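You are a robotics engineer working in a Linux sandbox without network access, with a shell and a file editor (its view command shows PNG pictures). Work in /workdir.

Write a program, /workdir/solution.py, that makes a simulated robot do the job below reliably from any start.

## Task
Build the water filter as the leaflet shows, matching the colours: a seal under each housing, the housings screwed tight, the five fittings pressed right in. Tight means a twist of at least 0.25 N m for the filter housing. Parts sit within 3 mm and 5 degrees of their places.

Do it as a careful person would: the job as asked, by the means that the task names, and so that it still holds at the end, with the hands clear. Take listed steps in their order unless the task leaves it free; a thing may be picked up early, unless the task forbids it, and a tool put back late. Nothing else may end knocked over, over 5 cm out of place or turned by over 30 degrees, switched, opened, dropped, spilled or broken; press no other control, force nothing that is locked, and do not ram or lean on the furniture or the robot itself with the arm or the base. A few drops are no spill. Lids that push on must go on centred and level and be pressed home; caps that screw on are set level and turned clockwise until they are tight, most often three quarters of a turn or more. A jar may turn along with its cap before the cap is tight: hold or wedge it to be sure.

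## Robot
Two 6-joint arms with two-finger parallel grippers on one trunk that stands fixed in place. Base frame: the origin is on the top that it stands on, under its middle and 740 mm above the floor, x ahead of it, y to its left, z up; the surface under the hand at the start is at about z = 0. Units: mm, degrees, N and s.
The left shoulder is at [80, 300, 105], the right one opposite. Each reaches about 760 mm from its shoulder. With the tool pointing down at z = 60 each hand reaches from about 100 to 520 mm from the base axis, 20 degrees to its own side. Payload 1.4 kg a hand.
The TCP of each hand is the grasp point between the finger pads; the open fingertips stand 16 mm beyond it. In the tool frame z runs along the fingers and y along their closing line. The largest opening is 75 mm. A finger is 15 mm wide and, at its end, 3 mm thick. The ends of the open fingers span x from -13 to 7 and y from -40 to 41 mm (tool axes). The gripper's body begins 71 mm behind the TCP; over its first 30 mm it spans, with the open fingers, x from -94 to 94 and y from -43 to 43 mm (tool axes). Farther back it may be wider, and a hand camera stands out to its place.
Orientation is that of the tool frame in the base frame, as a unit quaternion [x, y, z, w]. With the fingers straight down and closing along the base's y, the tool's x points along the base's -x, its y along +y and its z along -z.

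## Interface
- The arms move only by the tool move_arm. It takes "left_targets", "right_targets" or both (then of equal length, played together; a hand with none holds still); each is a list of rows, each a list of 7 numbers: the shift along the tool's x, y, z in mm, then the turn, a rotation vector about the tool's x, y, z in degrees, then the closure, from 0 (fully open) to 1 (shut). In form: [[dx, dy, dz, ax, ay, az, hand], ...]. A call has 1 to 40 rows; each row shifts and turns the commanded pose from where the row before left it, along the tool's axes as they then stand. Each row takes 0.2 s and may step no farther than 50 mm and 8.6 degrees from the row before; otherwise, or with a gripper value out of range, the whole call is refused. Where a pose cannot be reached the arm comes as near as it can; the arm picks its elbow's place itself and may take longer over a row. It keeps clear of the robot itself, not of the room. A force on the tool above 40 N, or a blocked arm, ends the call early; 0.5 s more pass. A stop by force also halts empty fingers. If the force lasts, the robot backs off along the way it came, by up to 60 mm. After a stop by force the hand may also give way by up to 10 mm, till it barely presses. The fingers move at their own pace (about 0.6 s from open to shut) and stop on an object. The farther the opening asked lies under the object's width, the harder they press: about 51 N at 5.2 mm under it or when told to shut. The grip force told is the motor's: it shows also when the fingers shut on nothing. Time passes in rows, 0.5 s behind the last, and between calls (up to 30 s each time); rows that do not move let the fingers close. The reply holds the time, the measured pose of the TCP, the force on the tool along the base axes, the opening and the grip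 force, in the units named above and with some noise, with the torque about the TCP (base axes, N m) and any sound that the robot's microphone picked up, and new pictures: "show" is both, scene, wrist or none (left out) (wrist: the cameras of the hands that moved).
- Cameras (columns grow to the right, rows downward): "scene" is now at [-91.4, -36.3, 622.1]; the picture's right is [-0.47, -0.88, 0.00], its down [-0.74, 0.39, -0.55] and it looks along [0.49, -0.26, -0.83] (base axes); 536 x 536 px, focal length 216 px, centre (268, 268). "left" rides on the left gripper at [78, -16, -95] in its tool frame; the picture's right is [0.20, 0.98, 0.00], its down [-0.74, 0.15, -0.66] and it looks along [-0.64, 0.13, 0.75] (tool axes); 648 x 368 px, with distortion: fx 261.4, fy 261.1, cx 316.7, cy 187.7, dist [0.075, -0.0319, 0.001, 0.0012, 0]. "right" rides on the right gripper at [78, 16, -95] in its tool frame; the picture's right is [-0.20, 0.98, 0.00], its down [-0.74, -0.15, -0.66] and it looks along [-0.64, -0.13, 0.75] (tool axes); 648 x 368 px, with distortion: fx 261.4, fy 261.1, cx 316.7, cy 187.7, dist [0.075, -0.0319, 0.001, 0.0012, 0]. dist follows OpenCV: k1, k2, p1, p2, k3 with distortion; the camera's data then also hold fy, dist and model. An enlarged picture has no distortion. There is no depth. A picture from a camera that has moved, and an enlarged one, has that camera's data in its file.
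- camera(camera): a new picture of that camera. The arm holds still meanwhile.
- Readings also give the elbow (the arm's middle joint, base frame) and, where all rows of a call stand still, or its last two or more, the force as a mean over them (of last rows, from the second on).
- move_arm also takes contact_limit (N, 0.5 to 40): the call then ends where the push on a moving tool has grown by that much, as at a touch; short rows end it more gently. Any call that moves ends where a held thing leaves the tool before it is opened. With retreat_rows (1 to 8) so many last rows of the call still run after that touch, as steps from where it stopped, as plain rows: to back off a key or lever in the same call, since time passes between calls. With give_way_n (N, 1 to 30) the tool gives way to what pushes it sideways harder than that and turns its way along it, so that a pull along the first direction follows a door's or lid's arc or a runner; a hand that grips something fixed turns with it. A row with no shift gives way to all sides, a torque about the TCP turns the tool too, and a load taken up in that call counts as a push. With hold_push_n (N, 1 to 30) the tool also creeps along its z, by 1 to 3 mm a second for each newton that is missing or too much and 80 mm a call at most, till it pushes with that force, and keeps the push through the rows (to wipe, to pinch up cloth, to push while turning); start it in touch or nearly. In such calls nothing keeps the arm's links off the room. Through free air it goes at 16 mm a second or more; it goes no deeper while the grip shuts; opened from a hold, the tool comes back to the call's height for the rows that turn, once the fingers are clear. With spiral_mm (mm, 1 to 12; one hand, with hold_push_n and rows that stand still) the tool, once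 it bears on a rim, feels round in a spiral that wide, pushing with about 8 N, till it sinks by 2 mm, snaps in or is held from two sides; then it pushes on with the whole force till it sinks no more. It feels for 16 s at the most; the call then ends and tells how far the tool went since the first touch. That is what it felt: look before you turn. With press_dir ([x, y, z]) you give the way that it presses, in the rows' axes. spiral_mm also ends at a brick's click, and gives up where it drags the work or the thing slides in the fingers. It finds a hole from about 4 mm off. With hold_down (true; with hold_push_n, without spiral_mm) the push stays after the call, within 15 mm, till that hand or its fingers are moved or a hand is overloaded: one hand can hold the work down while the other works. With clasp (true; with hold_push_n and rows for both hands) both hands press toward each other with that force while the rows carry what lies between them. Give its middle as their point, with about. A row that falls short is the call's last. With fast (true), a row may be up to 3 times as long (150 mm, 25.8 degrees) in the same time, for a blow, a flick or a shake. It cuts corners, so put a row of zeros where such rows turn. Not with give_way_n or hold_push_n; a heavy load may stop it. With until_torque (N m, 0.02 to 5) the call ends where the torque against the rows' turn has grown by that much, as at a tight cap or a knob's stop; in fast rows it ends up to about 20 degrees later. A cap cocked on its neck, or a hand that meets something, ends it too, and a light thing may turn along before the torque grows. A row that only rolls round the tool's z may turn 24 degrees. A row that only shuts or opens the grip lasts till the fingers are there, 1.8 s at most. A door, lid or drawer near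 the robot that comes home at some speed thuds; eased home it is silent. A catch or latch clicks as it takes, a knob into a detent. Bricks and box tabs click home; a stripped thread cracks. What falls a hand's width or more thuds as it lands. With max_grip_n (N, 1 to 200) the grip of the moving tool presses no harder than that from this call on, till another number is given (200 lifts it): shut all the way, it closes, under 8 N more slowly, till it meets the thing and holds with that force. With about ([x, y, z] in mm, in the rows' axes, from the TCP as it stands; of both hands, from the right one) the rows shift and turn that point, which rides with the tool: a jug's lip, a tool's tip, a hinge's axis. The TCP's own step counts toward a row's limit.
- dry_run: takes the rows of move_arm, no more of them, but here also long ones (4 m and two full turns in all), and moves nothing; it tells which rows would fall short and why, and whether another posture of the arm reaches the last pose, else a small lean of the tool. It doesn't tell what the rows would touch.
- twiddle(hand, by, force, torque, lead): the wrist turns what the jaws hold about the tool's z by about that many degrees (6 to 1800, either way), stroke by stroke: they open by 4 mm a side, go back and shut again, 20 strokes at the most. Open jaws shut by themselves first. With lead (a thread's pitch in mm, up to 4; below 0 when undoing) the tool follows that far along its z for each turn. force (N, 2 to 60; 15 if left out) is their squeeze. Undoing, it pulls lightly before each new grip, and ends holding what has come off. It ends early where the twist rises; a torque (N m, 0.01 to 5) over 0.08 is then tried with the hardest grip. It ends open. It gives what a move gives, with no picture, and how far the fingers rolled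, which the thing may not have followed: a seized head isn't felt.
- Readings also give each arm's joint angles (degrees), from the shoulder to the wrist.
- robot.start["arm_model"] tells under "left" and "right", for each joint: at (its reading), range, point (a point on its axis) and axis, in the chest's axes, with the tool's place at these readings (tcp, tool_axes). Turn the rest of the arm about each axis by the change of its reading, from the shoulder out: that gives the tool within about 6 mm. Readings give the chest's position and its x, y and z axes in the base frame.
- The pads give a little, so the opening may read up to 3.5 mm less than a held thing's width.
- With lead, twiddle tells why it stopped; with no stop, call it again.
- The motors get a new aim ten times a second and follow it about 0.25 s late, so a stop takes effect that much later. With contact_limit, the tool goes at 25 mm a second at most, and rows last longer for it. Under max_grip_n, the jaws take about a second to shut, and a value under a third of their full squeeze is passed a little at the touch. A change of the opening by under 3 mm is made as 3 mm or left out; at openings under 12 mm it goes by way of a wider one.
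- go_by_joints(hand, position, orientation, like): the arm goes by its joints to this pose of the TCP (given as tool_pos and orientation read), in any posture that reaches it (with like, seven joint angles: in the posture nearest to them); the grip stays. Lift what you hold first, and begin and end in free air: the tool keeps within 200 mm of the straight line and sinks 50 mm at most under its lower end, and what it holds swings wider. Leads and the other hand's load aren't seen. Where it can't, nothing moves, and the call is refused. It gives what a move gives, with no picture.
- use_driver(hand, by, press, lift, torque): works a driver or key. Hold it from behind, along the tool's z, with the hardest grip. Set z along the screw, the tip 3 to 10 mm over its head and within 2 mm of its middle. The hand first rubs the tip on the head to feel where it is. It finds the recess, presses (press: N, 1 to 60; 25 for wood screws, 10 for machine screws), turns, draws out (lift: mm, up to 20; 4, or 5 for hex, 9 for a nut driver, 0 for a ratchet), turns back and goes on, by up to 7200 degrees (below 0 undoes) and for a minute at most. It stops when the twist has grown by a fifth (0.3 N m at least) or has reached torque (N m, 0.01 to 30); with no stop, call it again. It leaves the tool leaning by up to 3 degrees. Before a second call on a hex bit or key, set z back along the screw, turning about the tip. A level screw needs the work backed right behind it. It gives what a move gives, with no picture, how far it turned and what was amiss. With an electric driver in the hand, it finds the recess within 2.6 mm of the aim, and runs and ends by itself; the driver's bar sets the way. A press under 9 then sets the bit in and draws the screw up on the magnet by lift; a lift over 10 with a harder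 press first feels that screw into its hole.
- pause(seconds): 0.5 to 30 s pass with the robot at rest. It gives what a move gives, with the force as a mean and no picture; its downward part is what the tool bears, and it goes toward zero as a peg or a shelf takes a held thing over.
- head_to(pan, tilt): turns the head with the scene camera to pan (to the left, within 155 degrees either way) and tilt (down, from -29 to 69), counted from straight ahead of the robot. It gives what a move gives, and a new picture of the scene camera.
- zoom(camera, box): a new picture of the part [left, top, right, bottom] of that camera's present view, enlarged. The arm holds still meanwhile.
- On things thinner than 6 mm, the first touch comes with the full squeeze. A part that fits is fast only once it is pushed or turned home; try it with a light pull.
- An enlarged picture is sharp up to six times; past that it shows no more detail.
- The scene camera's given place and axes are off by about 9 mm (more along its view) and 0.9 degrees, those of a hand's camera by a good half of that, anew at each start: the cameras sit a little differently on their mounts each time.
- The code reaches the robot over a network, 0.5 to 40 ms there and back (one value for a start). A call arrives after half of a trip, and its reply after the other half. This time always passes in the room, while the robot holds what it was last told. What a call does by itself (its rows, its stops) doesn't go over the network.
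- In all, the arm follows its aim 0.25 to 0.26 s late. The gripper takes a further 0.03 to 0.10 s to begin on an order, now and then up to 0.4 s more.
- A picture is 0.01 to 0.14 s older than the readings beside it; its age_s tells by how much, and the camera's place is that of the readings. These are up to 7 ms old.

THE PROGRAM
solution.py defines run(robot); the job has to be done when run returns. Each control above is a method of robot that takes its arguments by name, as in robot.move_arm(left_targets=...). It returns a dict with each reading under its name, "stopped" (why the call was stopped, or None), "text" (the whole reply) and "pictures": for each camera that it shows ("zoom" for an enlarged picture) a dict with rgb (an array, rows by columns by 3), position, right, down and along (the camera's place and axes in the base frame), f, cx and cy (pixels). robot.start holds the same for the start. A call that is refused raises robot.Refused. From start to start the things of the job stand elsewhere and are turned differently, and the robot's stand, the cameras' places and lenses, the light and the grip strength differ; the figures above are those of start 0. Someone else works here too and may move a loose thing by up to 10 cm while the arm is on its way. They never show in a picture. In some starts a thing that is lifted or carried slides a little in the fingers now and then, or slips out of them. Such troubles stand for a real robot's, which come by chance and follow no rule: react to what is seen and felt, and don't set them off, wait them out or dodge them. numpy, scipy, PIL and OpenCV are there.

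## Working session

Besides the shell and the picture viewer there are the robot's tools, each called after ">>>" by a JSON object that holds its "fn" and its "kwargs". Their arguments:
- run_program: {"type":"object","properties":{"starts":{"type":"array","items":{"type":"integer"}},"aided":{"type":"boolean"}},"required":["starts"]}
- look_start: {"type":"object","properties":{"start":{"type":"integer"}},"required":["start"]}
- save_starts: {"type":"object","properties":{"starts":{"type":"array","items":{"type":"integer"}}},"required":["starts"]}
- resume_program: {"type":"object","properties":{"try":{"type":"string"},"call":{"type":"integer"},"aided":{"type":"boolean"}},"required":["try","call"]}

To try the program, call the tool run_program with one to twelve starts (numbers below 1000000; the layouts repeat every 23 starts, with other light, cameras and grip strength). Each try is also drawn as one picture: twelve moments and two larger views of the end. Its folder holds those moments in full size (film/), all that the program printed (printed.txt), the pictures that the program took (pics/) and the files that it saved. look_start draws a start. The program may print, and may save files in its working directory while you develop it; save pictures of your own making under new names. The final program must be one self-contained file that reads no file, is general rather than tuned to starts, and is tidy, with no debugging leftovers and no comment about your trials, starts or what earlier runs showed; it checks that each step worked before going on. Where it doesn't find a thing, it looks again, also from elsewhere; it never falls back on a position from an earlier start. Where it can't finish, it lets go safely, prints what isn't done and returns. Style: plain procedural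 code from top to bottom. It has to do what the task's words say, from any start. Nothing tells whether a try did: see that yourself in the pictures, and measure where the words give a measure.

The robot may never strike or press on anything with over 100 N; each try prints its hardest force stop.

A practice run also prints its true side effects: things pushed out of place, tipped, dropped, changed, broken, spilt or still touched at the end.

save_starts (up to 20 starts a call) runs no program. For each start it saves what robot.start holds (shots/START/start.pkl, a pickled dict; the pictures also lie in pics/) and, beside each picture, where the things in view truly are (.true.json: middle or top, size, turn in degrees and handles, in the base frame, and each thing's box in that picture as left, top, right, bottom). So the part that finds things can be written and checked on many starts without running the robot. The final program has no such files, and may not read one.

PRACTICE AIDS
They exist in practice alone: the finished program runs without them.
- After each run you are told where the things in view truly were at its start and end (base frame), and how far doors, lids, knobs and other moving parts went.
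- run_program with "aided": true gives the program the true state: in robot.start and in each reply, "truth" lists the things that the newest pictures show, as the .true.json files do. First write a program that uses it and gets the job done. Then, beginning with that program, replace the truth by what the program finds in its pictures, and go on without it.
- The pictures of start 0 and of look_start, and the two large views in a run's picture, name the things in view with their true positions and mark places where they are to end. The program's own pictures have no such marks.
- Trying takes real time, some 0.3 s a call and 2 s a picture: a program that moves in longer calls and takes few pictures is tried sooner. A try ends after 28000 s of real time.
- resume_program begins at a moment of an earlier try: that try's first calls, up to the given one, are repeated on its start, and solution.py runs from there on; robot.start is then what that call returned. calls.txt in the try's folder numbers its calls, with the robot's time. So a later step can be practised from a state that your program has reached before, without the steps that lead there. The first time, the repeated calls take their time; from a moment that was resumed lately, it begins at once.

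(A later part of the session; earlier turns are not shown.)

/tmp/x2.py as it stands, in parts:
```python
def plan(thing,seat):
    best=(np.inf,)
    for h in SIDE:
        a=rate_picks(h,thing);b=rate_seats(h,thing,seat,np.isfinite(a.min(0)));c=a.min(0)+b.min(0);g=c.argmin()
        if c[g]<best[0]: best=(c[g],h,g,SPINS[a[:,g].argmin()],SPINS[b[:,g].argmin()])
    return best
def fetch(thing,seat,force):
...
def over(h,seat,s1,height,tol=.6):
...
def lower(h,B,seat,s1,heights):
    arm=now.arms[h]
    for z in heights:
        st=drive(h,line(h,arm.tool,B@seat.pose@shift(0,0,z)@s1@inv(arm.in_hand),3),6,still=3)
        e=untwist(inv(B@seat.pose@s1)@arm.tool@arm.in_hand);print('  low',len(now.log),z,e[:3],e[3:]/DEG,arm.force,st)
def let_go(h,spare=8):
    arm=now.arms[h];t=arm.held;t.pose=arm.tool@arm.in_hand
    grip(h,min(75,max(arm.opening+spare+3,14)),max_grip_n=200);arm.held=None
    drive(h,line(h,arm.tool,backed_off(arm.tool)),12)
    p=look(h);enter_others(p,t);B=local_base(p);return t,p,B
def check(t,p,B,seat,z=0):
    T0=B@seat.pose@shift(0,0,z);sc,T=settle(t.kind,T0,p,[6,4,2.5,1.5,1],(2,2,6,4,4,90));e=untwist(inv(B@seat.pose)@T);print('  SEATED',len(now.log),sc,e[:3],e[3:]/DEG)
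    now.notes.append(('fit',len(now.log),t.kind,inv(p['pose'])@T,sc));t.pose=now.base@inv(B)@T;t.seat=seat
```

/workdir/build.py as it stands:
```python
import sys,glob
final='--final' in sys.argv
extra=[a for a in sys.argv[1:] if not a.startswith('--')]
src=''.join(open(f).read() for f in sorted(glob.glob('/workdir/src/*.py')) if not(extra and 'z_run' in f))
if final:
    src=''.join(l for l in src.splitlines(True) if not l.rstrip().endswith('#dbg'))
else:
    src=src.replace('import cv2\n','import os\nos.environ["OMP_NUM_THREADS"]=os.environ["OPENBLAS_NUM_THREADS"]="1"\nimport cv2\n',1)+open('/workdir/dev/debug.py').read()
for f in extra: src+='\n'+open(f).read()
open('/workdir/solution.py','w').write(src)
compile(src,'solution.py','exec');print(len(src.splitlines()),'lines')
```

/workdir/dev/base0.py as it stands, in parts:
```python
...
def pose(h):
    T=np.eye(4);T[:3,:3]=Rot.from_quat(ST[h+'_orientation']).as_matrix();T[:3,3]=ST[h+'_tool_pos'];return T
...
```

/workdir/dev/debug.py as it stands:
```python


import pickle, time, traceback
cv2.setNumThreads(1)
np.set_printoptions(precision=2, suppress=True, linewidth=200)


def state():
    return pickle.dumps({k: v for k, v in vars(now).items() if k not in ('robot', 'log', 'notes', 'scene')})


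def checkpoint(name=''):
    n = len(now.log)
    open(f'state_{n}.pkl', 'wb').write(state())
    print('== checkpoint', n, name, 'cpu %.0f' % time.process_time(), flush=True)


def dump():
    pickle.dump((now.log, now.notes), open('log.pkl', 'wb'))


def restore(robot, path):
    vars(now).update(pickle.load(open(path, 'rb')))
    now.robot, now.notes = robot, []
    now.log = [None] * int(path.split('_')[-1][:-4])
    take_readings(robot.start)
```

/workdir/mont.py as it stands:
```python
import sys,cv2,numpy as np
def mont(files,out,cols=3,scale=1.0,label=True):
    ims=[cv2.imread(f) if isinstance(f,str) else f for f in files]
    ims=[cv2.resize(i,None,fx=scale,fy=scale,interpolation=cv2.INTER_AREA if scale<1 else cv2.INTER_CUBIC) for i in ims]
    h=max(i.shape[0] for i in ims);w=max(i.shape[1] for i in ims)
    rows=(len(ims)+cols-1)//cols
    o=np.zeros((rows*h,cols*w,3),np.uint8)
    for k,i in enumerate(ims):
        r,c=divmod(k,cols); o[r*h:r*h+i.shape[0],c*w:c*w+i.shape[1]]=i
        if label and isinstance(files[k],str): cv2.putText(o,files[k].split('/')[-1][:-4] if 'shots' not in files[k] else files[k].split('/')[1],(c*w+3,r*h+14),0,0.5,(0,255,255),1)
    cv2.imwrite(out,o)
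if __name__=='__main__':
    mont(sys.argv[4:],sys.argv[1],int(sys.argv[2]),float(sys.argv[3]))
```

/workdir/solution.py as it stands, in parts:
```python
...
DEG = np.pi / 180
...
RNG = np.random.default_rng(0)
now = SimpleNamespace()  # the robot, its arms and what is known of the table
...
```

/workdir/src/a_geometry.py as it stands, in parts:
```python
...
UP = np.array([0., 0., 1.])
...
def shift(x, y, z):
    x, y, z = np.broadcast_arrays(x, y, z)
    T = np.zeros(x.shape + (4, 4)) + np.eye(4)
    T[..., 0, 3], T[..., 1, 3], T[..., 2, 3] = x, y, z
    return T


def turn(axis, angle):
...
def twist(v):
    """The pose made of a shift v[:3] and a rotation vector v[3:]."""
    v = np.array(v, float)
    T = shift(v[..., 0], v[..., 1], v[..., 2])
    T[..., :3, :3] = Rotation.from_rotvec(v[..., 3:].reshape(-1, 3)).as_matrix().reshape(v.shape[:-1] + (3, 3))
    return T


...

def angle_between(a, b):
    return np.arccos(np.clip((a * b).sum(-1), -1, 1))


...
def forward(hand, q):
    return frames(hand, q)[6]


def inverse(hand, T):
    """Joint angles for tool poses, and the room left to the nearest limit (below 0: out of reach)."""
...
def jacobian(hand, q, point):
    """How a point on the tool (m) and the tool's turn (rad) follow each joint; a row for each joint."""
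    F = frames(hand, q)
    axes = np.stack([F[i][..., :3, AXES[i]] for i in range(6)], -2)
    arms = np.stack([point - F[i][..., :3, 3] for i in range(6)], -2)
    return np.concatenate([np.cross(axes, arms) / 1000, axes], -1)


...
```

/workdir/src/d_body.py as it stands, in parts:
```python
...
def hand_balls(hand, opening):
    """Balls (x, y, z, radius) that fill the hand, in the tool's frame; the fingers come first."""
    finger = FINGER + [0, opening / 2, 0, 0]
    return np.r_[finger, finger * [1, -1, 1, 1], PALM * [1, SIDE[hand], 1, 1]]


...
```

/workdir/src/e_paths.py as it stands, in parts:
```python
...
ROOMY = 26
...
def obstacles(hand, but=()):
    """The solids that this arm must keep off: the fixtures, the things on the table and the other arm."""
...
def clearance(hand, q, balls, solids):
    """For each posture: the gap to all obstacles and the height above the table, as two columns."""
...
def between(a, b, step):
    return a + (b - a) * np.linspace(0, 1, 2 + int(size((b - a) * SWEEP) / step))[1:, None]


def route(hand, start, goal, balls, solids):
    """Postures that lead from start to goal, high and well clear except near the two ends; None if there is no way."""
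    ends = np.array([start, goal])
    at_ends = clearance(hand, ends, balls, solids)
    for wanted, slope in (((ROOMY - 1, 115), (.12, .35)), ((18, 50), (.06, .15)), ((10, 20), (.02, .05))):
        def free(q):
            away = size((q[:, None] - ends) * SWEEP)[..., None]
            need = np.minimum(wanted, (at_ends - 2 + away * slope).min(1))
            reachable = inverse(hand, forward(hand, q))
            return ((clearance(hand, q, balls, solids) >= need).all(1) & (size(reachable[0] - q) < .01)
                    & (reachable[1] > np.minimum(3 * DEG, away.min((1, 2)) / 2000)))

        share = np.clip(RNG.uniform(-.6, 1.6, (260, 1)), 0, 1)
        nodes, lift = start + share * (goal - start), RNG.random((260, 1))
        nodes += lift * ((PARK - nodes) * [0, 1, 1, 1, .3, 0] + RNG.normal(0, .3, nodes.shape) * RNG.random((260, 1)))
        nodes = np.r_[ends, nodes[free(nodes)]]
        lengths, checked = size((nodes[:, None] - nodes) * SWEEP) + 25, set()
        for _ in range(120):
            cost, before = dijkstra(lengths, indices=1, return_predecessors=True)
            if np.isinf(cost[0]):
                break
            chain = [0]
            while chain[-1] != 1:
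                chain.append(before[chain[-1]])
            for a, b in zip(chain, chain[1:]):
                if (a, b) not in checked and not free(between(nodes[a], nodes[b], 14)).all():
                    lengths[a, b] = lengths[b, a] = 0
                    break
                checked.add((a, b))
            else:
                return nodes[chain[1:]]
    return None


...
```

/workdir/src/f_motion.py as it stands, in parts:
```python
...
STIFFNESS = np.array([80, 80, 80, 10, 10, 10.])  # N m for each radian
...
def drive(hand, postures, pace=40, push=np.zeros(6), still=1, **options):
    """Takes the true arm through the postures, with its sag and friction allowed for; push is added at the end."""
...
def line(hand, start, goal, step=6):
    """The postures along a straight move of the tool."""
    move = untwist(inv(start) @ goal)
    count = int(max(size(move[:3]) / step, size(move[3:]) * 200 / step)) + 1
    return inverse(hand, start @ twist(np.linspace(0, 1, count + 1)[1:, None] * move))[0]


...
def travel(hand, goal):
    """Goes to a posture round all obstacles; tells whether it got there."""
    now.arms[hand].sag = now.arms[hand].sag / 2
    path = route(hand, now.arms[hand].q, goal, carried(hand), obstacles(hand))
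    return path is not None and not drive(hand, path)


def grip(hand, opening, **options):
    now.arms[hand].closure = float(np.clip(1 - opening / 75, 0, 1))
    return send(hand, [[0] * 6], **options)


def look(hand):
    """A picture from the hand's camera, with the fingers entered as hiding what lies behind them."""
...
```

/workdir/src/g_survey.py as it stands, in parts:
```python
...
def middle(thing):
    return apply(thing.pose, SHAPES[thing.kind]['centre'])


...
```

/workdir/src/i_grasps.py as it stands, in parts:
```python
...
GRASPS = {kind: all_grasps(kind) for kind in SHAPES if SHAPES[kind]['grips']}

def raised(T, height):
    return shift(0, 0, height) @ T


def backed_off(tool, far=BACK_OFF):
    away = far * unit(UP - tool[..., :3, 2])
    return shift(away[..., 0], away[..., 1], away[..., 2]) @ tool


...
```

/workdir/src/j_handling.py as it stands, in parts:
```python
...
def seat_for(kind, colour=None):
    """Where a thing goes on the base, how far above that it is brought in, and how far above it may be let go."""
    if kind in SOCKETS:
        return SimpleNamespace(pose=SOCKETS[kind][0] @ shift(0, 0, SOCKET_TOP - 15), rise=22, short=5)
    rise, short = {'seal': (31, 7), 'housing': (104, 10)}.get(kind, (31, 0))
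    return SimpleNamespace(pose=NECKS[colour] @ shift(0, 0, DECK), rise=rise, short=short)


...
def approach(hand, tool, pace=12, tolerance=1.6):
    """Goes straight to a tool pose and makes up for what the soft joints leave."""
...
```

```bash
cd /workdir; python dev/fits.py 018; cat runs/018*/printed.txt | cut -c1-200
```

```text
PLAN 8.472352129651732 right 9
[ 425.03 -119.7    15.34] 0.5889205725124523
  app 54 [-0.7  -0.04 -3.78] [-0.05  0.35  0.3  -0.24  0.23 -0.18] [3.5 1.7 0.7]
TOUCH [-3.16 -1.6  -2.34] [ 1.6 -0.4  6.8]
GRIP 4.8 5.4 [-5.03 -1.48 -2.41] [-1.3 -1.4  6.5]
  held 59 0.73 [ 2.4   1.29  1.39  4.15 -2.61  0.67]
  held 61 0.82 [ 0.04  0.13  0.82  0.09 -0.38  0.69]
  base 61 0.60 [ 0.11 -0.35 -0.13 -0.6  -0.02  0.05]
  OFF [-0.95  0.55 34.9 ] [-0.08 -0.05 -1.09]
  pin 62 [ 0.14 -1.25 -0.17] [-0.06 -0.05  0.05 -0.02 -0.34  0.19] [-1.  1.  1. -1. -1.  1.]
  pin 63 [-0.1   0.47 -1.02] [ 0.06  0.48 -0.26  0.22  0.17 -0.39] [-1.  1.  1. -1. -1.  1.]
  pin 64 [-1.03 -0.35 -1.92] [-0.03 -0.32  0.78 -0.65 -0.04  0.21] [-1.  1.  1. -1. -1.  1.]
  pin 65 [ 0.76 -0.57  0.72] [-0.01  0.03 -0.23  0.15 -0.17 -0.15] [-1.  1.  1. -1. -1.  1.]
  held 66 0.80 [-0.2   0.04  0.26 -0.   -0.   -0.31]
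  base 66 0.58 [ 0.14  0.05 -0.46 -0.5  -0.02  0.08]
  OFF [-0.15 -0.56 20.77] [-0.2   0.1   0.38]
  low 67 15 [-0.33 -0.3  16.07] [ 0.01  0.16 -0.  ] [0.4 1.2 1.7] None
  low 68 11 [-0.21 -0.27 11.8 ] [ 0.08  0.26 -0.09] [ 0.2 -0.3  0.8] None
  low 69 8 [-0.02 -0.92  8.98] [ 0.03  0.16 -0.1 ] [-0.5  0.8  1.6] None
  base 73 0.59 [-0.58 -0.37  0.15 -0.39  0.14  0.05]
  SEATED 73 0.44946739531803537 [-2.27  0.5  -1.96] [ 0.57  0.19 -0.06]
== checkpoint 73 seal cpu 1
PLAN orange 0.025 right lean -50.0 [38.3   0.   32.14]
  seen 76 0.2813849742359895 [-0.46  1.53 -0.11] [510.36 -80.34  46.78]
  app 77 [-0.49  1.15  0.86] [ 0.14 -0.1  -0.03  0.03  0.05 -0.12] [ 1.2 -0.3  1.7]
  app 78 [-2.35  1.65 -0.84] [ 0.35 -0.11  0.24  0.07 -0.18  0.01] [0. 0. 1.]
  app 79 [1.66 0.95 3.07] [-0.11 -0.06 -0.44  0.14  0.37 -0.  ] [0.5 1.5 1.7]
  app 80 [ 0.11 -0.91 -0.27] [-0.15 -0.04  0.14 -0.12  0.12  0.1 ] [-0.1  1.1  1.5]
  grip 81 34.8 36
  held 83 0.53 [ 2.06 -0.07  1.5  -2.84 -0.79 -2.41]
== checkpoint 83 cart held cpu 2
  held 85 0.48 [ 0.01 -0.05  0.06 -4.31  0.38 -3.54]
  base 85 0.28 [ 0.67  0.93 -0.31  0.09  0.13  0.11]
  OFF [-2.01 -0.41 33.73] [-0.08  0.9   5.75]
  pin 86 [-1.35  0.66 -3.52] [ 0.09  0.27  0.44 -0.37  0.3   0.17] [ 1.  1.  1. -1. -1.  1.]
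  pin 87 [-0.41  0.73 -1.42] [ 0.11  0.15  0.14 -0.13  0.1   0.18] [ 1.  1.  1. -1. -1.  1.]
  pin 88 [ 0.1  -1.23  0.77] [-0.32 -0.07 -0.16  0.11  0.12 -0.38] [ 1.  1.  1. -1. -1.  1.]
  pin 89 [-1.13 -0.63  0.48] [-0.07 -0.14 -0.02  0.22  0.16 -0.22] [ 1.  1.  1. -1. -1.  1.]
  held 90 0.50 [-0.05 -0.07  0.04  4.62  0.29  4.13]
  base 90 0.36 [ 0.4   0.87  0.02 -0.18  0.01  0.11]
  OFF [-0.5  -1.09 28.49] [-0.01  0.42 -6.17]
  pin 91 [0.18 0.89 0.78] [ 0.16 -0.05 -0.11 -0.01 -0.05 -0.17] [ 1.  1.  1. -1. -1.  1.]
  pin 92 [ 0.06  1.18 -0.51] [ 0.2   0.32 -0.18  0.28 -0.02  0.7 ] [ 1.  1.  1. -1. -1.  1.]
  pin 93 [ 0.55 -1.03 -0.02] [-0.13 -0.09  0.15 -0.36 -0.15 -0.64] [ 1.  1.  1. -1. -1.  1.]
  pin 94 [-0.83 -0.39 -0.22] [-0.21 -0.06 -0.04  0.18  0.36  0.04] [ 1.  1.  1. -1. -1.  1.]
  held 95 0.50 [-0.01 -0.03 -0.04  0.57  0.22  0.56]
  base 95 0.40 [ 0.14  0.58 -0.09 -0.26 -0.12  0.22]
  OFF [-1.28 -1.74 27.86] [ 0.31  0.47 -1.26]
  low 96 20 [-0.1  -0.22 17.95] [-0.17 -0.4   0.28] [0.4 0.7 0.9] None
  low 97 14 [-0.28 -0.42 13.95] [-0.15 -0.34  0.22] [0.1 0.8 0. ] None
  low 98 8 [-0.35 -0.55  9.05] [-0.26 -0.34  0.22] [-0.7  0.   0.8] None
  low 99 3 [-0.22 -0.69  2.75] [-0.24 -0.38  0.18] [-0.7 -0.1  0.8] None
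  low 100 -2 [-0.06 -0.63 -0.45] [-0.02 -0.4   0.28] [-0.3 -0.3  2.8] None
  low 101 -8 [ 1.4   0.39 -0.78] [ 0.18 -0.85  0.17] [-1.2  0.3  5.5] None
  base 105 0.26 [ 1.09  0.71 -0.17  0.02  0.01  0.11]
  SEATED 105 0.5195305533076817 [ 0.09  0.12 -0.54] [-1.35  0.99 -8.45]
== checkpoint 105 cart cpu 3
```

View /tmp/a.png

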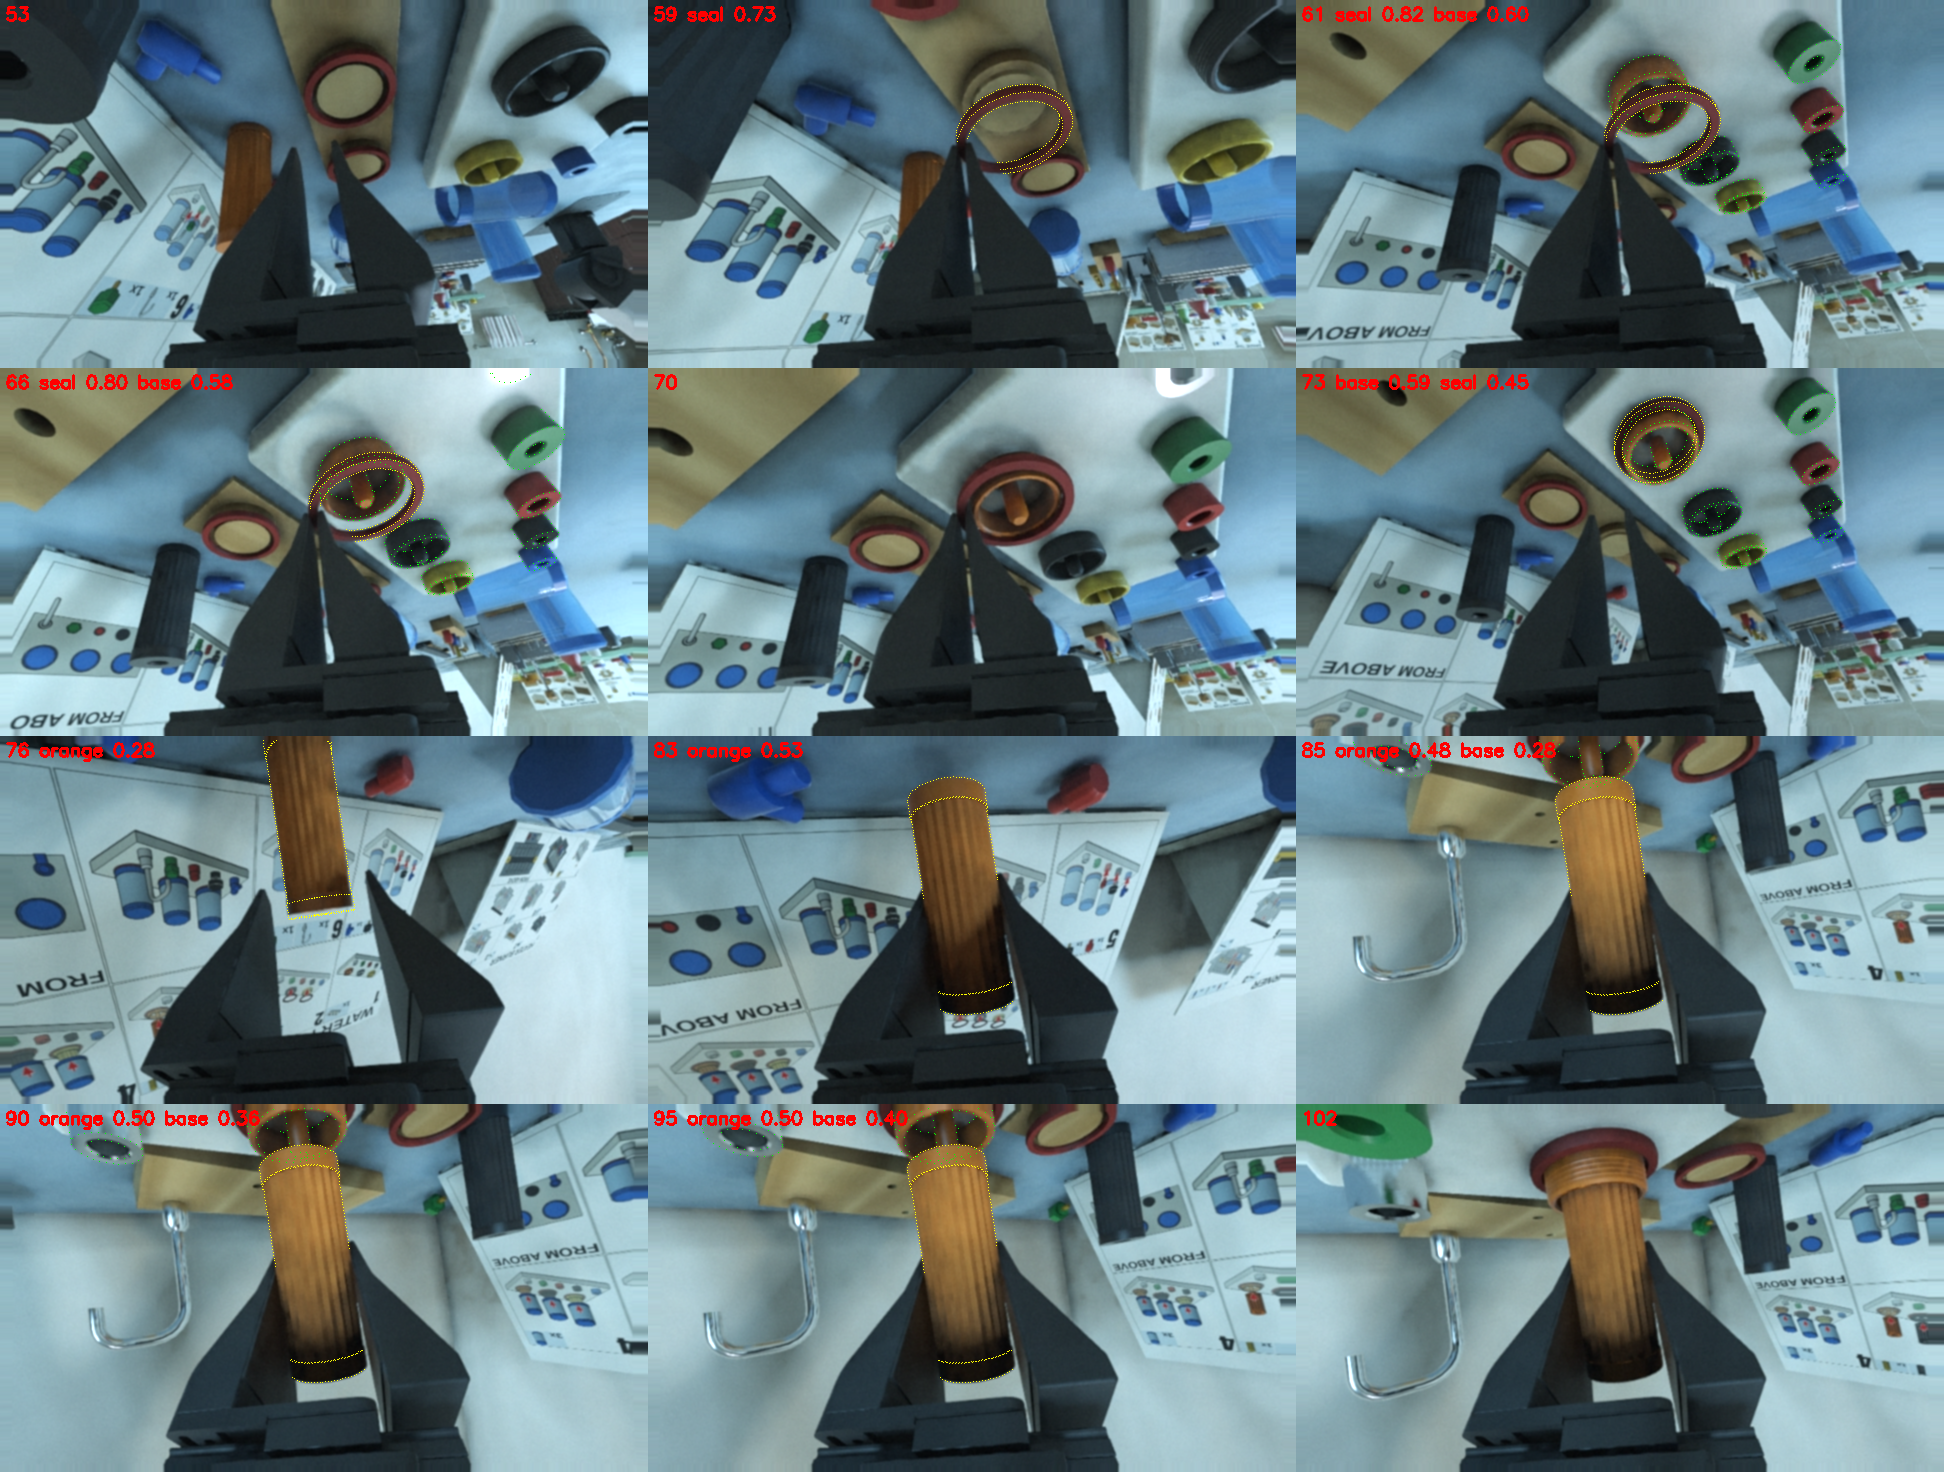

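```bash
cd /workdir; cat > /tmp/x3.py <<'E'
def run(robot):
    restore(robot,'/workdir/runs/018_start1/state_105.pkl')
    try:
        seat=seat_for('housing','orange')
        hs=[t for t in now.things if t.kind=='housing']
        for t in hs: print(t.pose[:3,2],middle(t),plan(t,seat)[:3])
        t=min(hs,key=lambda t:plan(t,seat)[0])
        h,s1=fetch(t,seat,25);checkpoint('housing held')
        B=over(h,seat,s1,103,1.2);lower(h,B,seat,s1,(85,50,22,16,12,8,4,0));look(h);checkpoint('housing down')
        t,p,B=let_go(h,12);check(t,p,B,seat,10);checkpoint('housing')
    finally: dump()
E
python build.py /tmp/x2.py /tmp/x3.py
```

```text
1283 lines
```

>>> {"fn": "resume_program", "kwargs": {"try": "runs/018_start1", "call": 105}}

```text
start 1: the program crashed; ended at 214 s after 1 calls; force stops 0; side effects: none; picture: runs/019_start1/film.png
truly, at the start (base frame, mm): filter base middle [293.0, -115.0, 27.0], turned -90.0 degrees; seal ring middle [426.0, -28.0, 19.0], turned 90.0 degrees; sediment cartridge middle [80.0, -90.0, 48.0], turned 79.0 degrees; seal ring middle [426.0, -115.0, 19.0], turned 90.0 degrees; carbon cartridge middle [501.0, -214.0, 48.0], turned 77.0 degrees; seal ring middle [426.0, -202.0, 19.0], turned 90.0 degrees; resin cartridge middle [510.0, -76.0, 48.0], turned 26.0 degrees; filter housing middle [281.0, 70.0, 28.0], turned 170.0 degrees; filter housing middle [237.0, 186.0, 53.0], turned 96.0 degrees; filter housing middle [449.0, 120.0, 28.0], turned -97.0 degrees; inlet elbow middle [519.0, -154.0, 8.0], turned 31.0 degrees; drain bung middle [514.0, -5.0, 11.0], turned -12.0 degrees; tap knob middle [623.0, -351.0, 15.0], turned 110.0 degrees; swan spout middle [242.0, -347.0, 75.0], turned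 -99.0 degrees; pilot nozzle middle [398.0, 300.0, 38.0], turned 90.0 degrees; flame probe middle [398.0, 258.0, 38.0], turned 90.0 degrees
truly, at the end (base frame, mm): filter base middle [293.0, -115.0, 27.0], turned -90.0 degrees; seal ring middle [424.0, -28.0, 19.0], turned 90.0 degrees; sediment cartridge middle [80.0, -90.0, 48.0], turned 79.0 degrees; seal ring middle [323.0, -201.0, 33.0], turned 95.0 degrees; carbon cartridge middle [501.0, -214.0, 48.0], turned 77.0 degrees; seal ring middle [425.0, -202.0, 19.0], turned 90.0 degrees; resin cartridge middle [323.0, -202.0, 78.0], turned -45.0 degrees; filter housing middle [281.0, 70.0, 28.0], turned 170.0 degrees; filter housing middle [237.0, 186.0, 53.0], turned 96.0 degrees; filter housing middle [449.0, 120.0, 28.0], turned -97.0 degrees; inlet elbow middle [519.0, -154.0, 8.0], turned 31.0 degrees; pressure gauge middle [148.0, -361.0, 19.0], turned -110.0 degrees; drain bung middle [514.0, -5.0, 11.0], turned -12.0 degrees; tap knob middle [623.0, -351.0, 15.0], turned 110.0 degrees; swan spout middle [242.0, -347.0, 75.0], turned -99.0 degrees; seal board middle [424.0, -115.0, 9.0], turned -90.0 degrees
[0. 0. 1.] [240.79 184.57  52.15] (np.float64(0.08272494055568286), 'right', np.int64(4))
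[-0.98  0.19 -0.01] [282.67  67.51  27.7 ] (np.float64(0.557392633229804), 'right', np.int64(37))
[-0.13 -0.99 -0.  ] [451.29 115.24  28.5 ] (np.float64(0.17947093773293576), 'right', np.int64(27))
PLAN housing 0.08272494055568286 right lean -59.999999999999986 [43.3  0.  25. ]
Traceback (most recent call last):
  File "solution.py", line 1280, in run
    h,s1=fetch(t,seat,25);checkpoint('housing held')
         ~~~~~^^^^^^^^^^^
  File "solution.py", line 1244, in fetch
    assert travel(h,inverse(h,backed_off(thing.pose@s0@G))[0])
           ~~~~~~^^^^^^^^^^^^^^^^^^^^^^^^^^^^^^^^^^^^^^^^^^^^^
AssertionError
```

```bash
cd /workdir; python dev/fits.py 019
```

```text
Traceback (most recent call last):
  File "/workdir/dev/fits.py", line 16, in <module>
    ims=ims[:12];k=2 if len(ims)<5 else 3;ims+=[ims[0]*0]*(-len(ims)%k)
                                                ~~~^^^
IndexError: list index out of range
```

View /tmp/a.png

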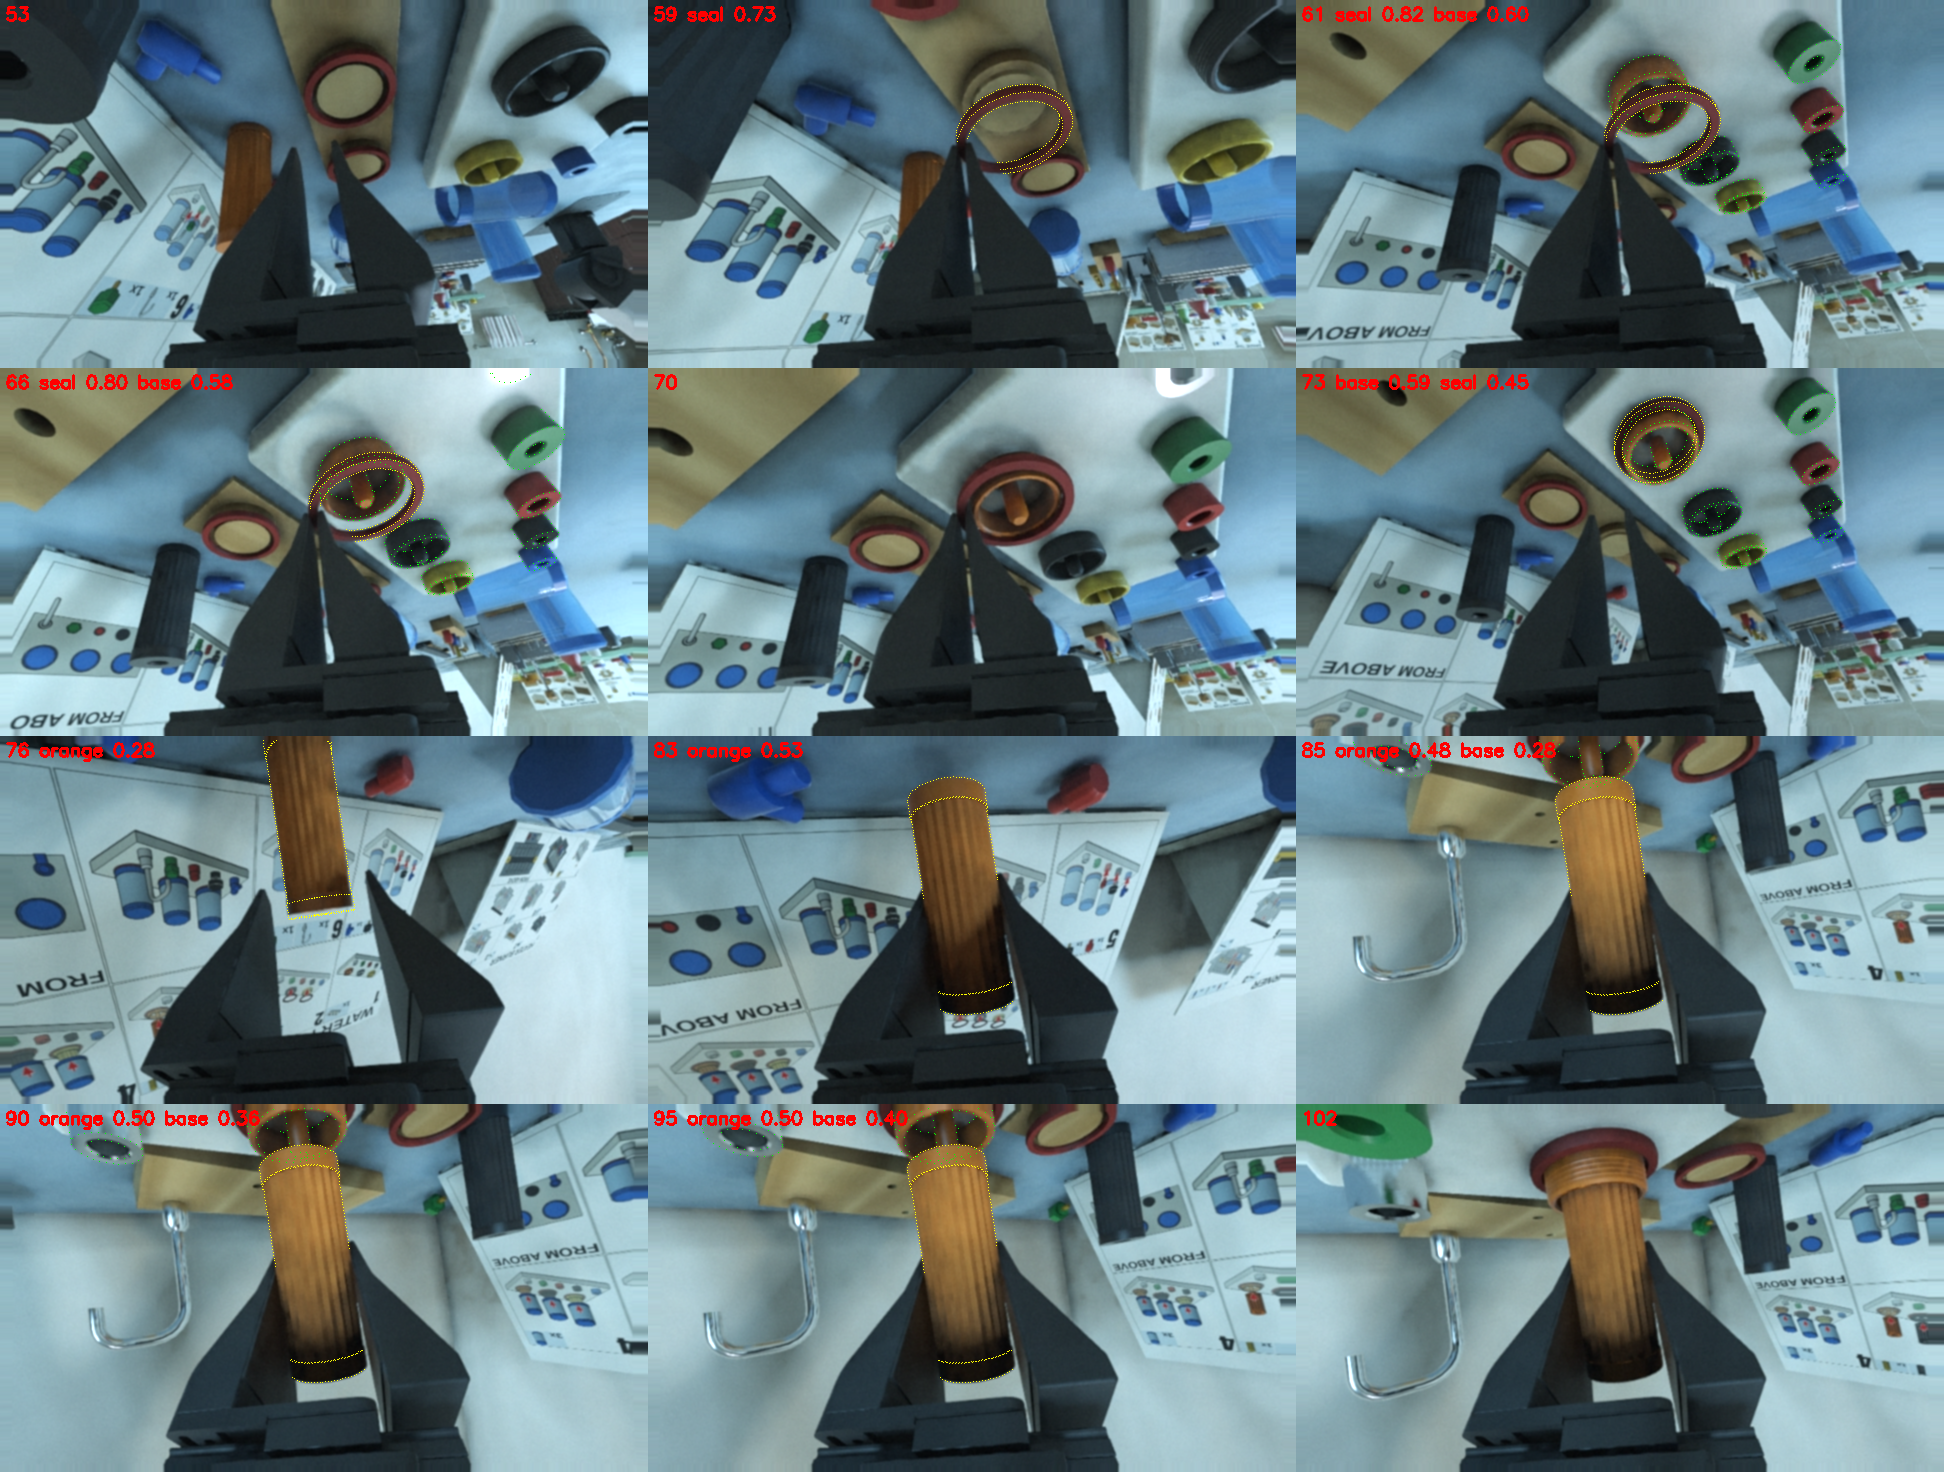

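```bash
cd /workdir; cat >> dev/M.py <<'E'
def load(path):
    vars(now).update(pickle.load(open(path,'rb')));now.log=[];now.notes=[]
E
cat > /tmp/t6.py <<'E'
exec(open('/workdir/dev/M.py').read());exec(open('/tmp/x2.py').read())
load('/workdir/runs/018_start1/state_105.pkl')
seat=seat_for('housing','orange');t=[t for t in now.things if t.kind=='housing'][0]
c,h,g,s0,s1=plan(t,seat);G=GRASPS['housing'][0][g];arm=now.arms[h]
q,room=inverse(h,backed_off(t.pose@s0@G));print(q/DEG,room/DEG,arm.q/DEG,inverse(h,arm.tool)[1]/DEG)
print(clearance(h,np.array([arm.q,q]),hand_balls(h,71),obstacles(h)))
for k in range(4):
    t0=time.time();print(route(h,arm.q,q,hand_balls(h,71),obstacles(h)),time.time()-t0)
print(clearance(h,between(arm.q,q,30),hand_balls(h,71),obstacles(h)).T)
E
python /tmp/t6.py
```

```text
[ 84.83  32.61  -6.97  33.03 -54.04  52.86] 23.96423958056841 [ 45.98  -1.24  21.97  73.39 -51.1   95.5 ] 14.60784973830516
[[16.24 67.  ]
 [ 7.97 50.56]]
None 0.8328003883361816
None 0.7164819240570068
None 0.7368230819702148
None 0.7894728183746338
[[  2.28  10.62  26.    26.    26.    26.    26.    26.    26.    26.    22.93   0.91 -16.35 -19.09   7.97]
 [ 67.    67.    67.    67.    67.    67.    67.    67.    67.    67.    67.    66.42  61.36  56.07  50.56]]
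```

```bash
cd /workdir; python - <<'E'
s=open('src/e_paths.py').read()
s=s.replace("""        nodes = np.r_[ends, nodes[free(nodes)]]
""","""        for end in ends[at_ends[:, 0] < 22]:
            steps = RNG.normal(0, 18, (90, 6)) * [1, 1, 1, .3, .3, .3] - [0, 0, 45, 0, 0, 0]
            q, room = inverse(hand, forward(hand, end) @ twist(steps * RNG.uniform(.3, 2, (90, 1)) * [1, .3, 1, DEG, 2 * DEG, DEG]))
            nodes = np.r_[nodes, q[room > 0]]
        nodes = np.r_[ends, nodes[free(nodes)]]
""")
open('src/e_paths.py','w').write(s)
E
python /tmp/t6.py; python build.py /tmp/x2.py /tmp/x3.py
```

```text
[ 84.83  32.61  -6.97  33.03 -54.04  52.86] 23.96423958056841 [ 45.98  -1.24  21.97  73.39 -51.1   95.5 ] 14.60784973830516
[[16.24 67.  ]
 [ 7.97 50.56]]
None 1.0803940296173096
None 0.9954736232757568
None 1.085904598236084
None 1.1707878112792969
[[  2.28  10.62  26.    26.    26.    26.    26.    26.    26.    26.    22.93   0.91 -16.35 -19.09   7.97]
 [ 67.    67.    67.    67.    67.    67.    67.    67.    67.    67.    67.    66.42  61.36  56.07  50.56]]
1287 lines
```

```bash
cd /workdir; python - <<'E'
s=open('src/e_paths.py').read()
s=s.replace("""        for end in ends[at_ends[:, 0] < 22]:
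            steps = RNG.normal(0, 18, (90, 6)) * [1, 1, 1, .3, .3, .3] - [0, 0, 45, 0, 0, 0]
            q, room = inverse(hand, forward(hand, end) @ twist(steps * RNG.uniform(.3, 2, (90, 1)) * [1, .3, 1, DEG, 2 * DEG, DEG]))
            nodes = np.r_[nodes, q[room > 0]]
""","")
s=s.replace('''def route(hand, start, goal, balls, solids):
    """Postures that lead from start to goal, high and well clear except near the two ends; None if there is no way."""
    ends = np.array([start, goal])
''','''def way_out(hand, q, balls, solids):
    """Short steps that lead from the posture q back and up, out of a narrow place."""
    path, gap = [q], clearance(hand, q[None], balls, solids)[0, 0]
    while gap < ROOMY - 1 and len(path) < 9:
        here = forward(hand, path[-1])
        poses = raised(here, RNG.uniform(0, 9, 80)) @ twist(RNG.normal([0, 0, -5, 0, 0, 0], [4, 3, 5, .015, .04, .015], (80, 6)))
        steps, room = inverse(hand, poses)
        found = clearance(hand, steps, balls, solids).min(1)
        gain = found + (poses[:, :3, 3] - here[:3, 3]) @ (UP - here[:3, 2]) / 8 + np.minimum(room, 8 * DEG) / DEG
        gain[(room < DEG) | (found < gap - 1)] = -np.inf
        if np.isinf(gain.max()):
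            break
        path.append(steps[gain.argmax()])
        gap = found[gain.argmax()]
    return path


def route(hand, start, goal, balls, solids):
    """Postures that lead from start to goal, high and well clear except near the two ends; None if there is no way."""
    leaving, arriving = way_out(hand, start, balls, solids), way_out(hand, goal, balls, solids)
    ends = start, goal = np.array([leaving[-1], arriving[-1]])
''')
s=s.replace("return nodes[chain[1:]]","return np.array(leaving[1:] + list(nodes[chain[1:-1]]) + arriving[::-1])")
open('src/e_paths.py','w').write(s)
s=open('src/i_grasps.py').read()
r='''def raised(T, height):
    return shift(0, 0, height) @ T


'''
s=s.replace(r,'');open('src/i_grasps.py','w').write(s)
s=open('src/a_geometry.py').read()
s=s.replace("def angle_between",r+"def angle_between");open('src/a_geometry.py','w').write(s)
E
python /tmp/t6.py; python build.py /tmp/x2.py /tmp/x3.py
```

```text
[ 84.83  32.61  -6.97  33.03 -54.04  52.86] 23.96423958056841 [ 45.98  -1.24  21.97  73.39 -51.1   95.5 ] 14.60784973830516
[[16.24 67.  ]
 [ 7.97 50.56]]
[[ 0.86 -0.02  0.32  1.4  -0.9   1.76]
 [ 1.58  0.53 -0.26  0.84 -1.05  1.05]
 [ 1.54  0.53 -0.15  0.68 -1.01  0.97]
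 [ 1.51  0.53 -0.1   0.56 -1.    0.91]
 [ 1.48  0.57 -0.12  0.58 -0.94  0.92]] 0.07558488845825195
[[ 0.84 -0.01  0.25  1.44 -0.88  1.72]
 [ 1.55  0.5  -0.22  0.81 -0.94  1.03]
 [ 1.55  0.57 -0.22  0.8  -0.96  1.03]
 [ 1.5   0.58 -0.18  0.72 -0.92  1.01]
 [ 1.48  0.57 -0.12  0.58 -0.94  0.92]] 0.14293837547302246
[[ 0.91  0.    0.34  1.41 -0.93  1.81]
 [ 1.51  0.43 -0.13  0.86 -1.    1.15]
 [ 1.58  0.54 -0.18  0.81 -1.02  1.09]
 [ 1.56  0.55 -0.12  0.68 -1.03  1.03]
 [ 1.52  0.56 -0.1   0.61 -0.99  0.98]
 [ 1.48  0.57 -0.12  0.58 -0.94  0.92]] 0.10475730895996094
[[ 0.84  0.01  0.3   1.42 -0.9   1.75]
 [ 0.82 -0.03  0.28  1.41 -0.88  1.69]
 [ 1.48  0.38  0.03  0.68 -1.12  1.1 ]
 [ 1.62  0.48 -0.01  0.51 -1.19  0.97]
 [ 1.59  0.52 -0.04  0.54 -1.11  0.99]
 [ 1.55  0.53 -0.03  0.48 -1.06  0.91]
 [ 1.48  0.57 -0.12  0.58 -0.94  0.92]] 0.07325339317321777
[[  2.28  10.62  26.    26.    26.    26.    26.    26.    26.    26.    22.93   0.91 -16.35 -19.09   7.97]
 [ 67.    67.    67.    67.    67.    67.    67.    67.    67.    67.    67.    66.42  61.36  56.07  50.56]]
1301 lines
```

>>> {"fn": "resume_program", "kwargs": {"try": "runs/018_start1", "call": 105}}

```text
start 1: the program ran to its end; ended at 275 s after 26 calls; force stops 0; side effects: wf housing1 is still touched; picture: runs/020_start1/film.png
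truly, at the start (base frame, mm): filter base middle [293.0, -115.0, 27.0], turned -90.0 degrees; seal ring middle [426.0, -28.0, 19.0], turned 90.0 degrees; sediment cartridge middle [80.0, -90.0, 48.0], turned 79.0 degrees; seal ring middle [426.0, -115.0, 19.0], turned 90.0 degrees; carbon cartridge middle [501.0, -214.0, 48.0], turned 77.0 degrees; seal ring middle [426.0, -202.0, 19.0], turned 90.0 degrees; resin cartridge middle [510.0, -76.0, 48.0], turned 26.0 degrees; filter housing middle [281.0, 70.0, 28.0], turned 170.0 degrees; filter housing middle [237.0, 186.0, 53.0], turned 96.0 degrees; filter housing middle [449.0, 120.0, 28.0], turned -97.0 degrees; inlet elbow middle [519.0, -154.0, 8.0], turned 31.0 degrees; drain bung middle [514.0, -5.0, 11.0], turned -12.0 degrees; tap knob middle [623.0, -351.0, 15.0], turned 110.0 degrees; swan spout middle [242.0, -347.0, 75.0], turned -99.0 degrees; pilot nozzle middle [398.0, 300.0, 38.0], turned 90.0 degrees; flame probe middle [398.0, 258.0, 38.0], turned 90.0 degrees
truly, at the end (base frame, mm): filter base middle [293.0, -115.0, 27.0], turned -90.0 degrees; seal ring middle [424.0, -28.0, 19.0], turned 90.0 degrees; sediment cartridge middle [80.0, -90.0, 48.0], turned 79.0 degrees; carbon cartridge middle [501.0, -214.0, 48.0], turned 77.0 degrees; seal ring middle [425.0, -202.0, 19.0], turned 90.0 degrees; resin cartridge middle [323.0, -202.0, 78.0], turned -40.0 degrees; filter housing middle [281.0, 70.0, 28.0], turned 170.0 degrees; filter housing middle [323.0, -202.0, 94.0], turned 1.0 degrees; filter housing middle [449.0, 120.0, 28.0], turned -97.0 degrees; inlet elbow middle [519.0, -154.0, 8.0], turned 31.0 degrees; pressure gauge middle [148.0, -361.0, 19.0], turned -110.0 degrees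; drain bung middle [514.0, -5.0, 11.0], turned -12.0 degrees; tap knob middle [623.0, -351.0, 15.0], turned 110.0 degrees; swan spout middle [242.0, -347.0, 75.0], turned -99.0 degrees; seal board middle [424.0, -115.0, 9.0], turned -90.0 degrees; fittings block middle [360.0, -336.0, 12.0], turned -99.0 degrees
[0. 0. 1.] [240.79 184.57  52.15] (np.float64(0.08272494055568286), 'right', np.int64(4))
[-0.98  0.19 -0.01] [282.67  67.51  27.7 ] (np.float64(0.557392633229804), 'right', np.int64(37))
[-0.13 -0.99 -0.  ] [451.29 115.24  28.5 ] (np.float64(0.17947093773293576), 'right', np.int64(27))
PLAN housing 0.08272494055568286 right lean -59.999999999999986 [43.3  0.  25. ]
  seen 108 0.4745132670870127 [-2.19 -0.09  0.51] [238.6  184.48  52.67]
  app 109 [ 0.48  0.43 -2.72] [-0.    0.54 -0.52  0.6  -0.19  0.29] [ 0.4  3.3 -0.6]
  app 110 [ 0.28 -1.98 -0.83] [ 0.01 -0.13  0.1   0.45 -0.32  0.03] [-0.7 -1.9  0.7]
  app 111 [ 0.09 -0.46  0.12] [ 0.02 -0.06 -0.01  0.18 -0.13  0.03] [-1.7 -2.9  0. ]
  grip 112 54.7 56
  held 114 0.77 [-0.53 -0.45  0.66  2.64 -0.87  1.1 ]
== checkpoint 114 housing held cpu 1
  held 116 0.70 [ 0.12  0.24  0.02 -5.03  0.6  -2.74]
  base 116 0.00 [-0.  0. -0.  0.  0.  0.]
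  OFF [ -1.78  -1.34 106.47] [-0.47  1.19  6.06]
  pin 117 [-2.08 -0.2  -3.36] [0.26 0.13 0.38 0.25 0.01 0.11] [-1. -1.  1. -1.  1. -1.]
  pin 118 [-0.26  0.04 -0.  ] [ 0.02  0.18 -0.21  0.33 -0.01  0.2 ] [-1. -1.  1. -1.  1. -1.]
  held 119 0.73 [ -0.02   0.24  -0.03 -12.32  -0.13  -7.12]
  base 119 0.00 [-0.  0. -0.  0.  0.  0.]
  OFF [ -0.01  -0.19 103.03] [-0.15 -0.03 14.22]
  low 120 85 [ 0.8   2.18 82.67] [-0.01  0.32  0.36] [-0.4 -3.9 -2. ] None
  low 121 50 [ 0.52  2.12 48.07] [-0.06  0.36  0.18] [ 0.4 -0.2  0.8] None
  low 122 22 [ 0.09  2.22 20.09] [0.1  0.36 0.14] [0.7 0.5 0.4] None
  low 123 16 [ 1.09  3.74 15.89] [0.15 0.1  0.05] [-0.5  0.4  2.3] None
  low 124 12 [ 3.41  4.07 16.3 ] [ 0.68 -0.78  0.13] [0.6 2.  1.5] None
  low 125 8 [ 5.27  5.13 16.28] [ 1.13 -1.45  0.01] [-1.1 -0.2  3.5] None
  low 126 4 [ 7.15  4.09 15.72] [ 0.08 -2.22  0.03] [-1.7 -0.1  6.1] None
  low 127 0 [ 9.03  3.6  15.42] [-0.15 -2.97  0.18] [-1.7  1.2  7.6] None
== checkpoint 128 housing down cpu 2
  base 131 0.00 [ 0.  0. -0.  0.  0.  0.]
  SEATED 131 0.6155229952593929 [-0.47  0.54 10.79] [-0.76  0.49 -3.98]
== checkpoint 131 housing cpu 2
```

```bash
cd /workdir; cat > /tmp/x3.py <<'E'
def run(robot):
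    restore(robot,'/workdir/runs/020_start1/state_131.pkl')
    try:
        h='right';arm=now.arms[h];t=[t for t in now.things if t.kind=='housing' and t.seat][0]
        c=middle(t);tool=shift(c[0],c[1],41+106-8)@turn(1,np.pi)
        q=inverse(h,tool)[0];q[5]=-105*DEG;tool=forward(h,q);print(q/DEG,inverse(h,raised(tool,28))[1]/DEG)
        grip(h,75,max_grip_n=200)
        assert travel(h,inverse(h,raised(tool,30))[0]);approach(h,tool);checkpoint('above')
        for stroke in range(5):
            grip(h,0,max_grip_n=40);print('GRIP',arm.opening);look(h)
            for k in range(7):
                q2=q.copy();q2[5]+=(k+1)*30*DEG
                st=drive(h,[q2],20,push=jacobian(h,arm.q,arm.tool[:3,3])@[0,0,-4,0,0,0]/STIFFNESS,still=2)
                print(stroke,k,len(now.log),'lag %.2f'%((arm.aim-arm.read)[5]/DEG),arm.tool[:3,3],arm.force,arm.torque,st)
                if (arm.aim-arm.read)[5]>4*DEG: break
            else:
                grip(h,75,max_grip_n=200);drive(h,[q],60);continue
            break
        grip(h,75,max_grip_n=200);look(h);drive(h,line(h,arm.tool,raised(arm.tool,30)),12)
    finally: dump()
E
python build.py /tmp/x2.py /tmp/x3.py
```

```text
1310 lines
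```

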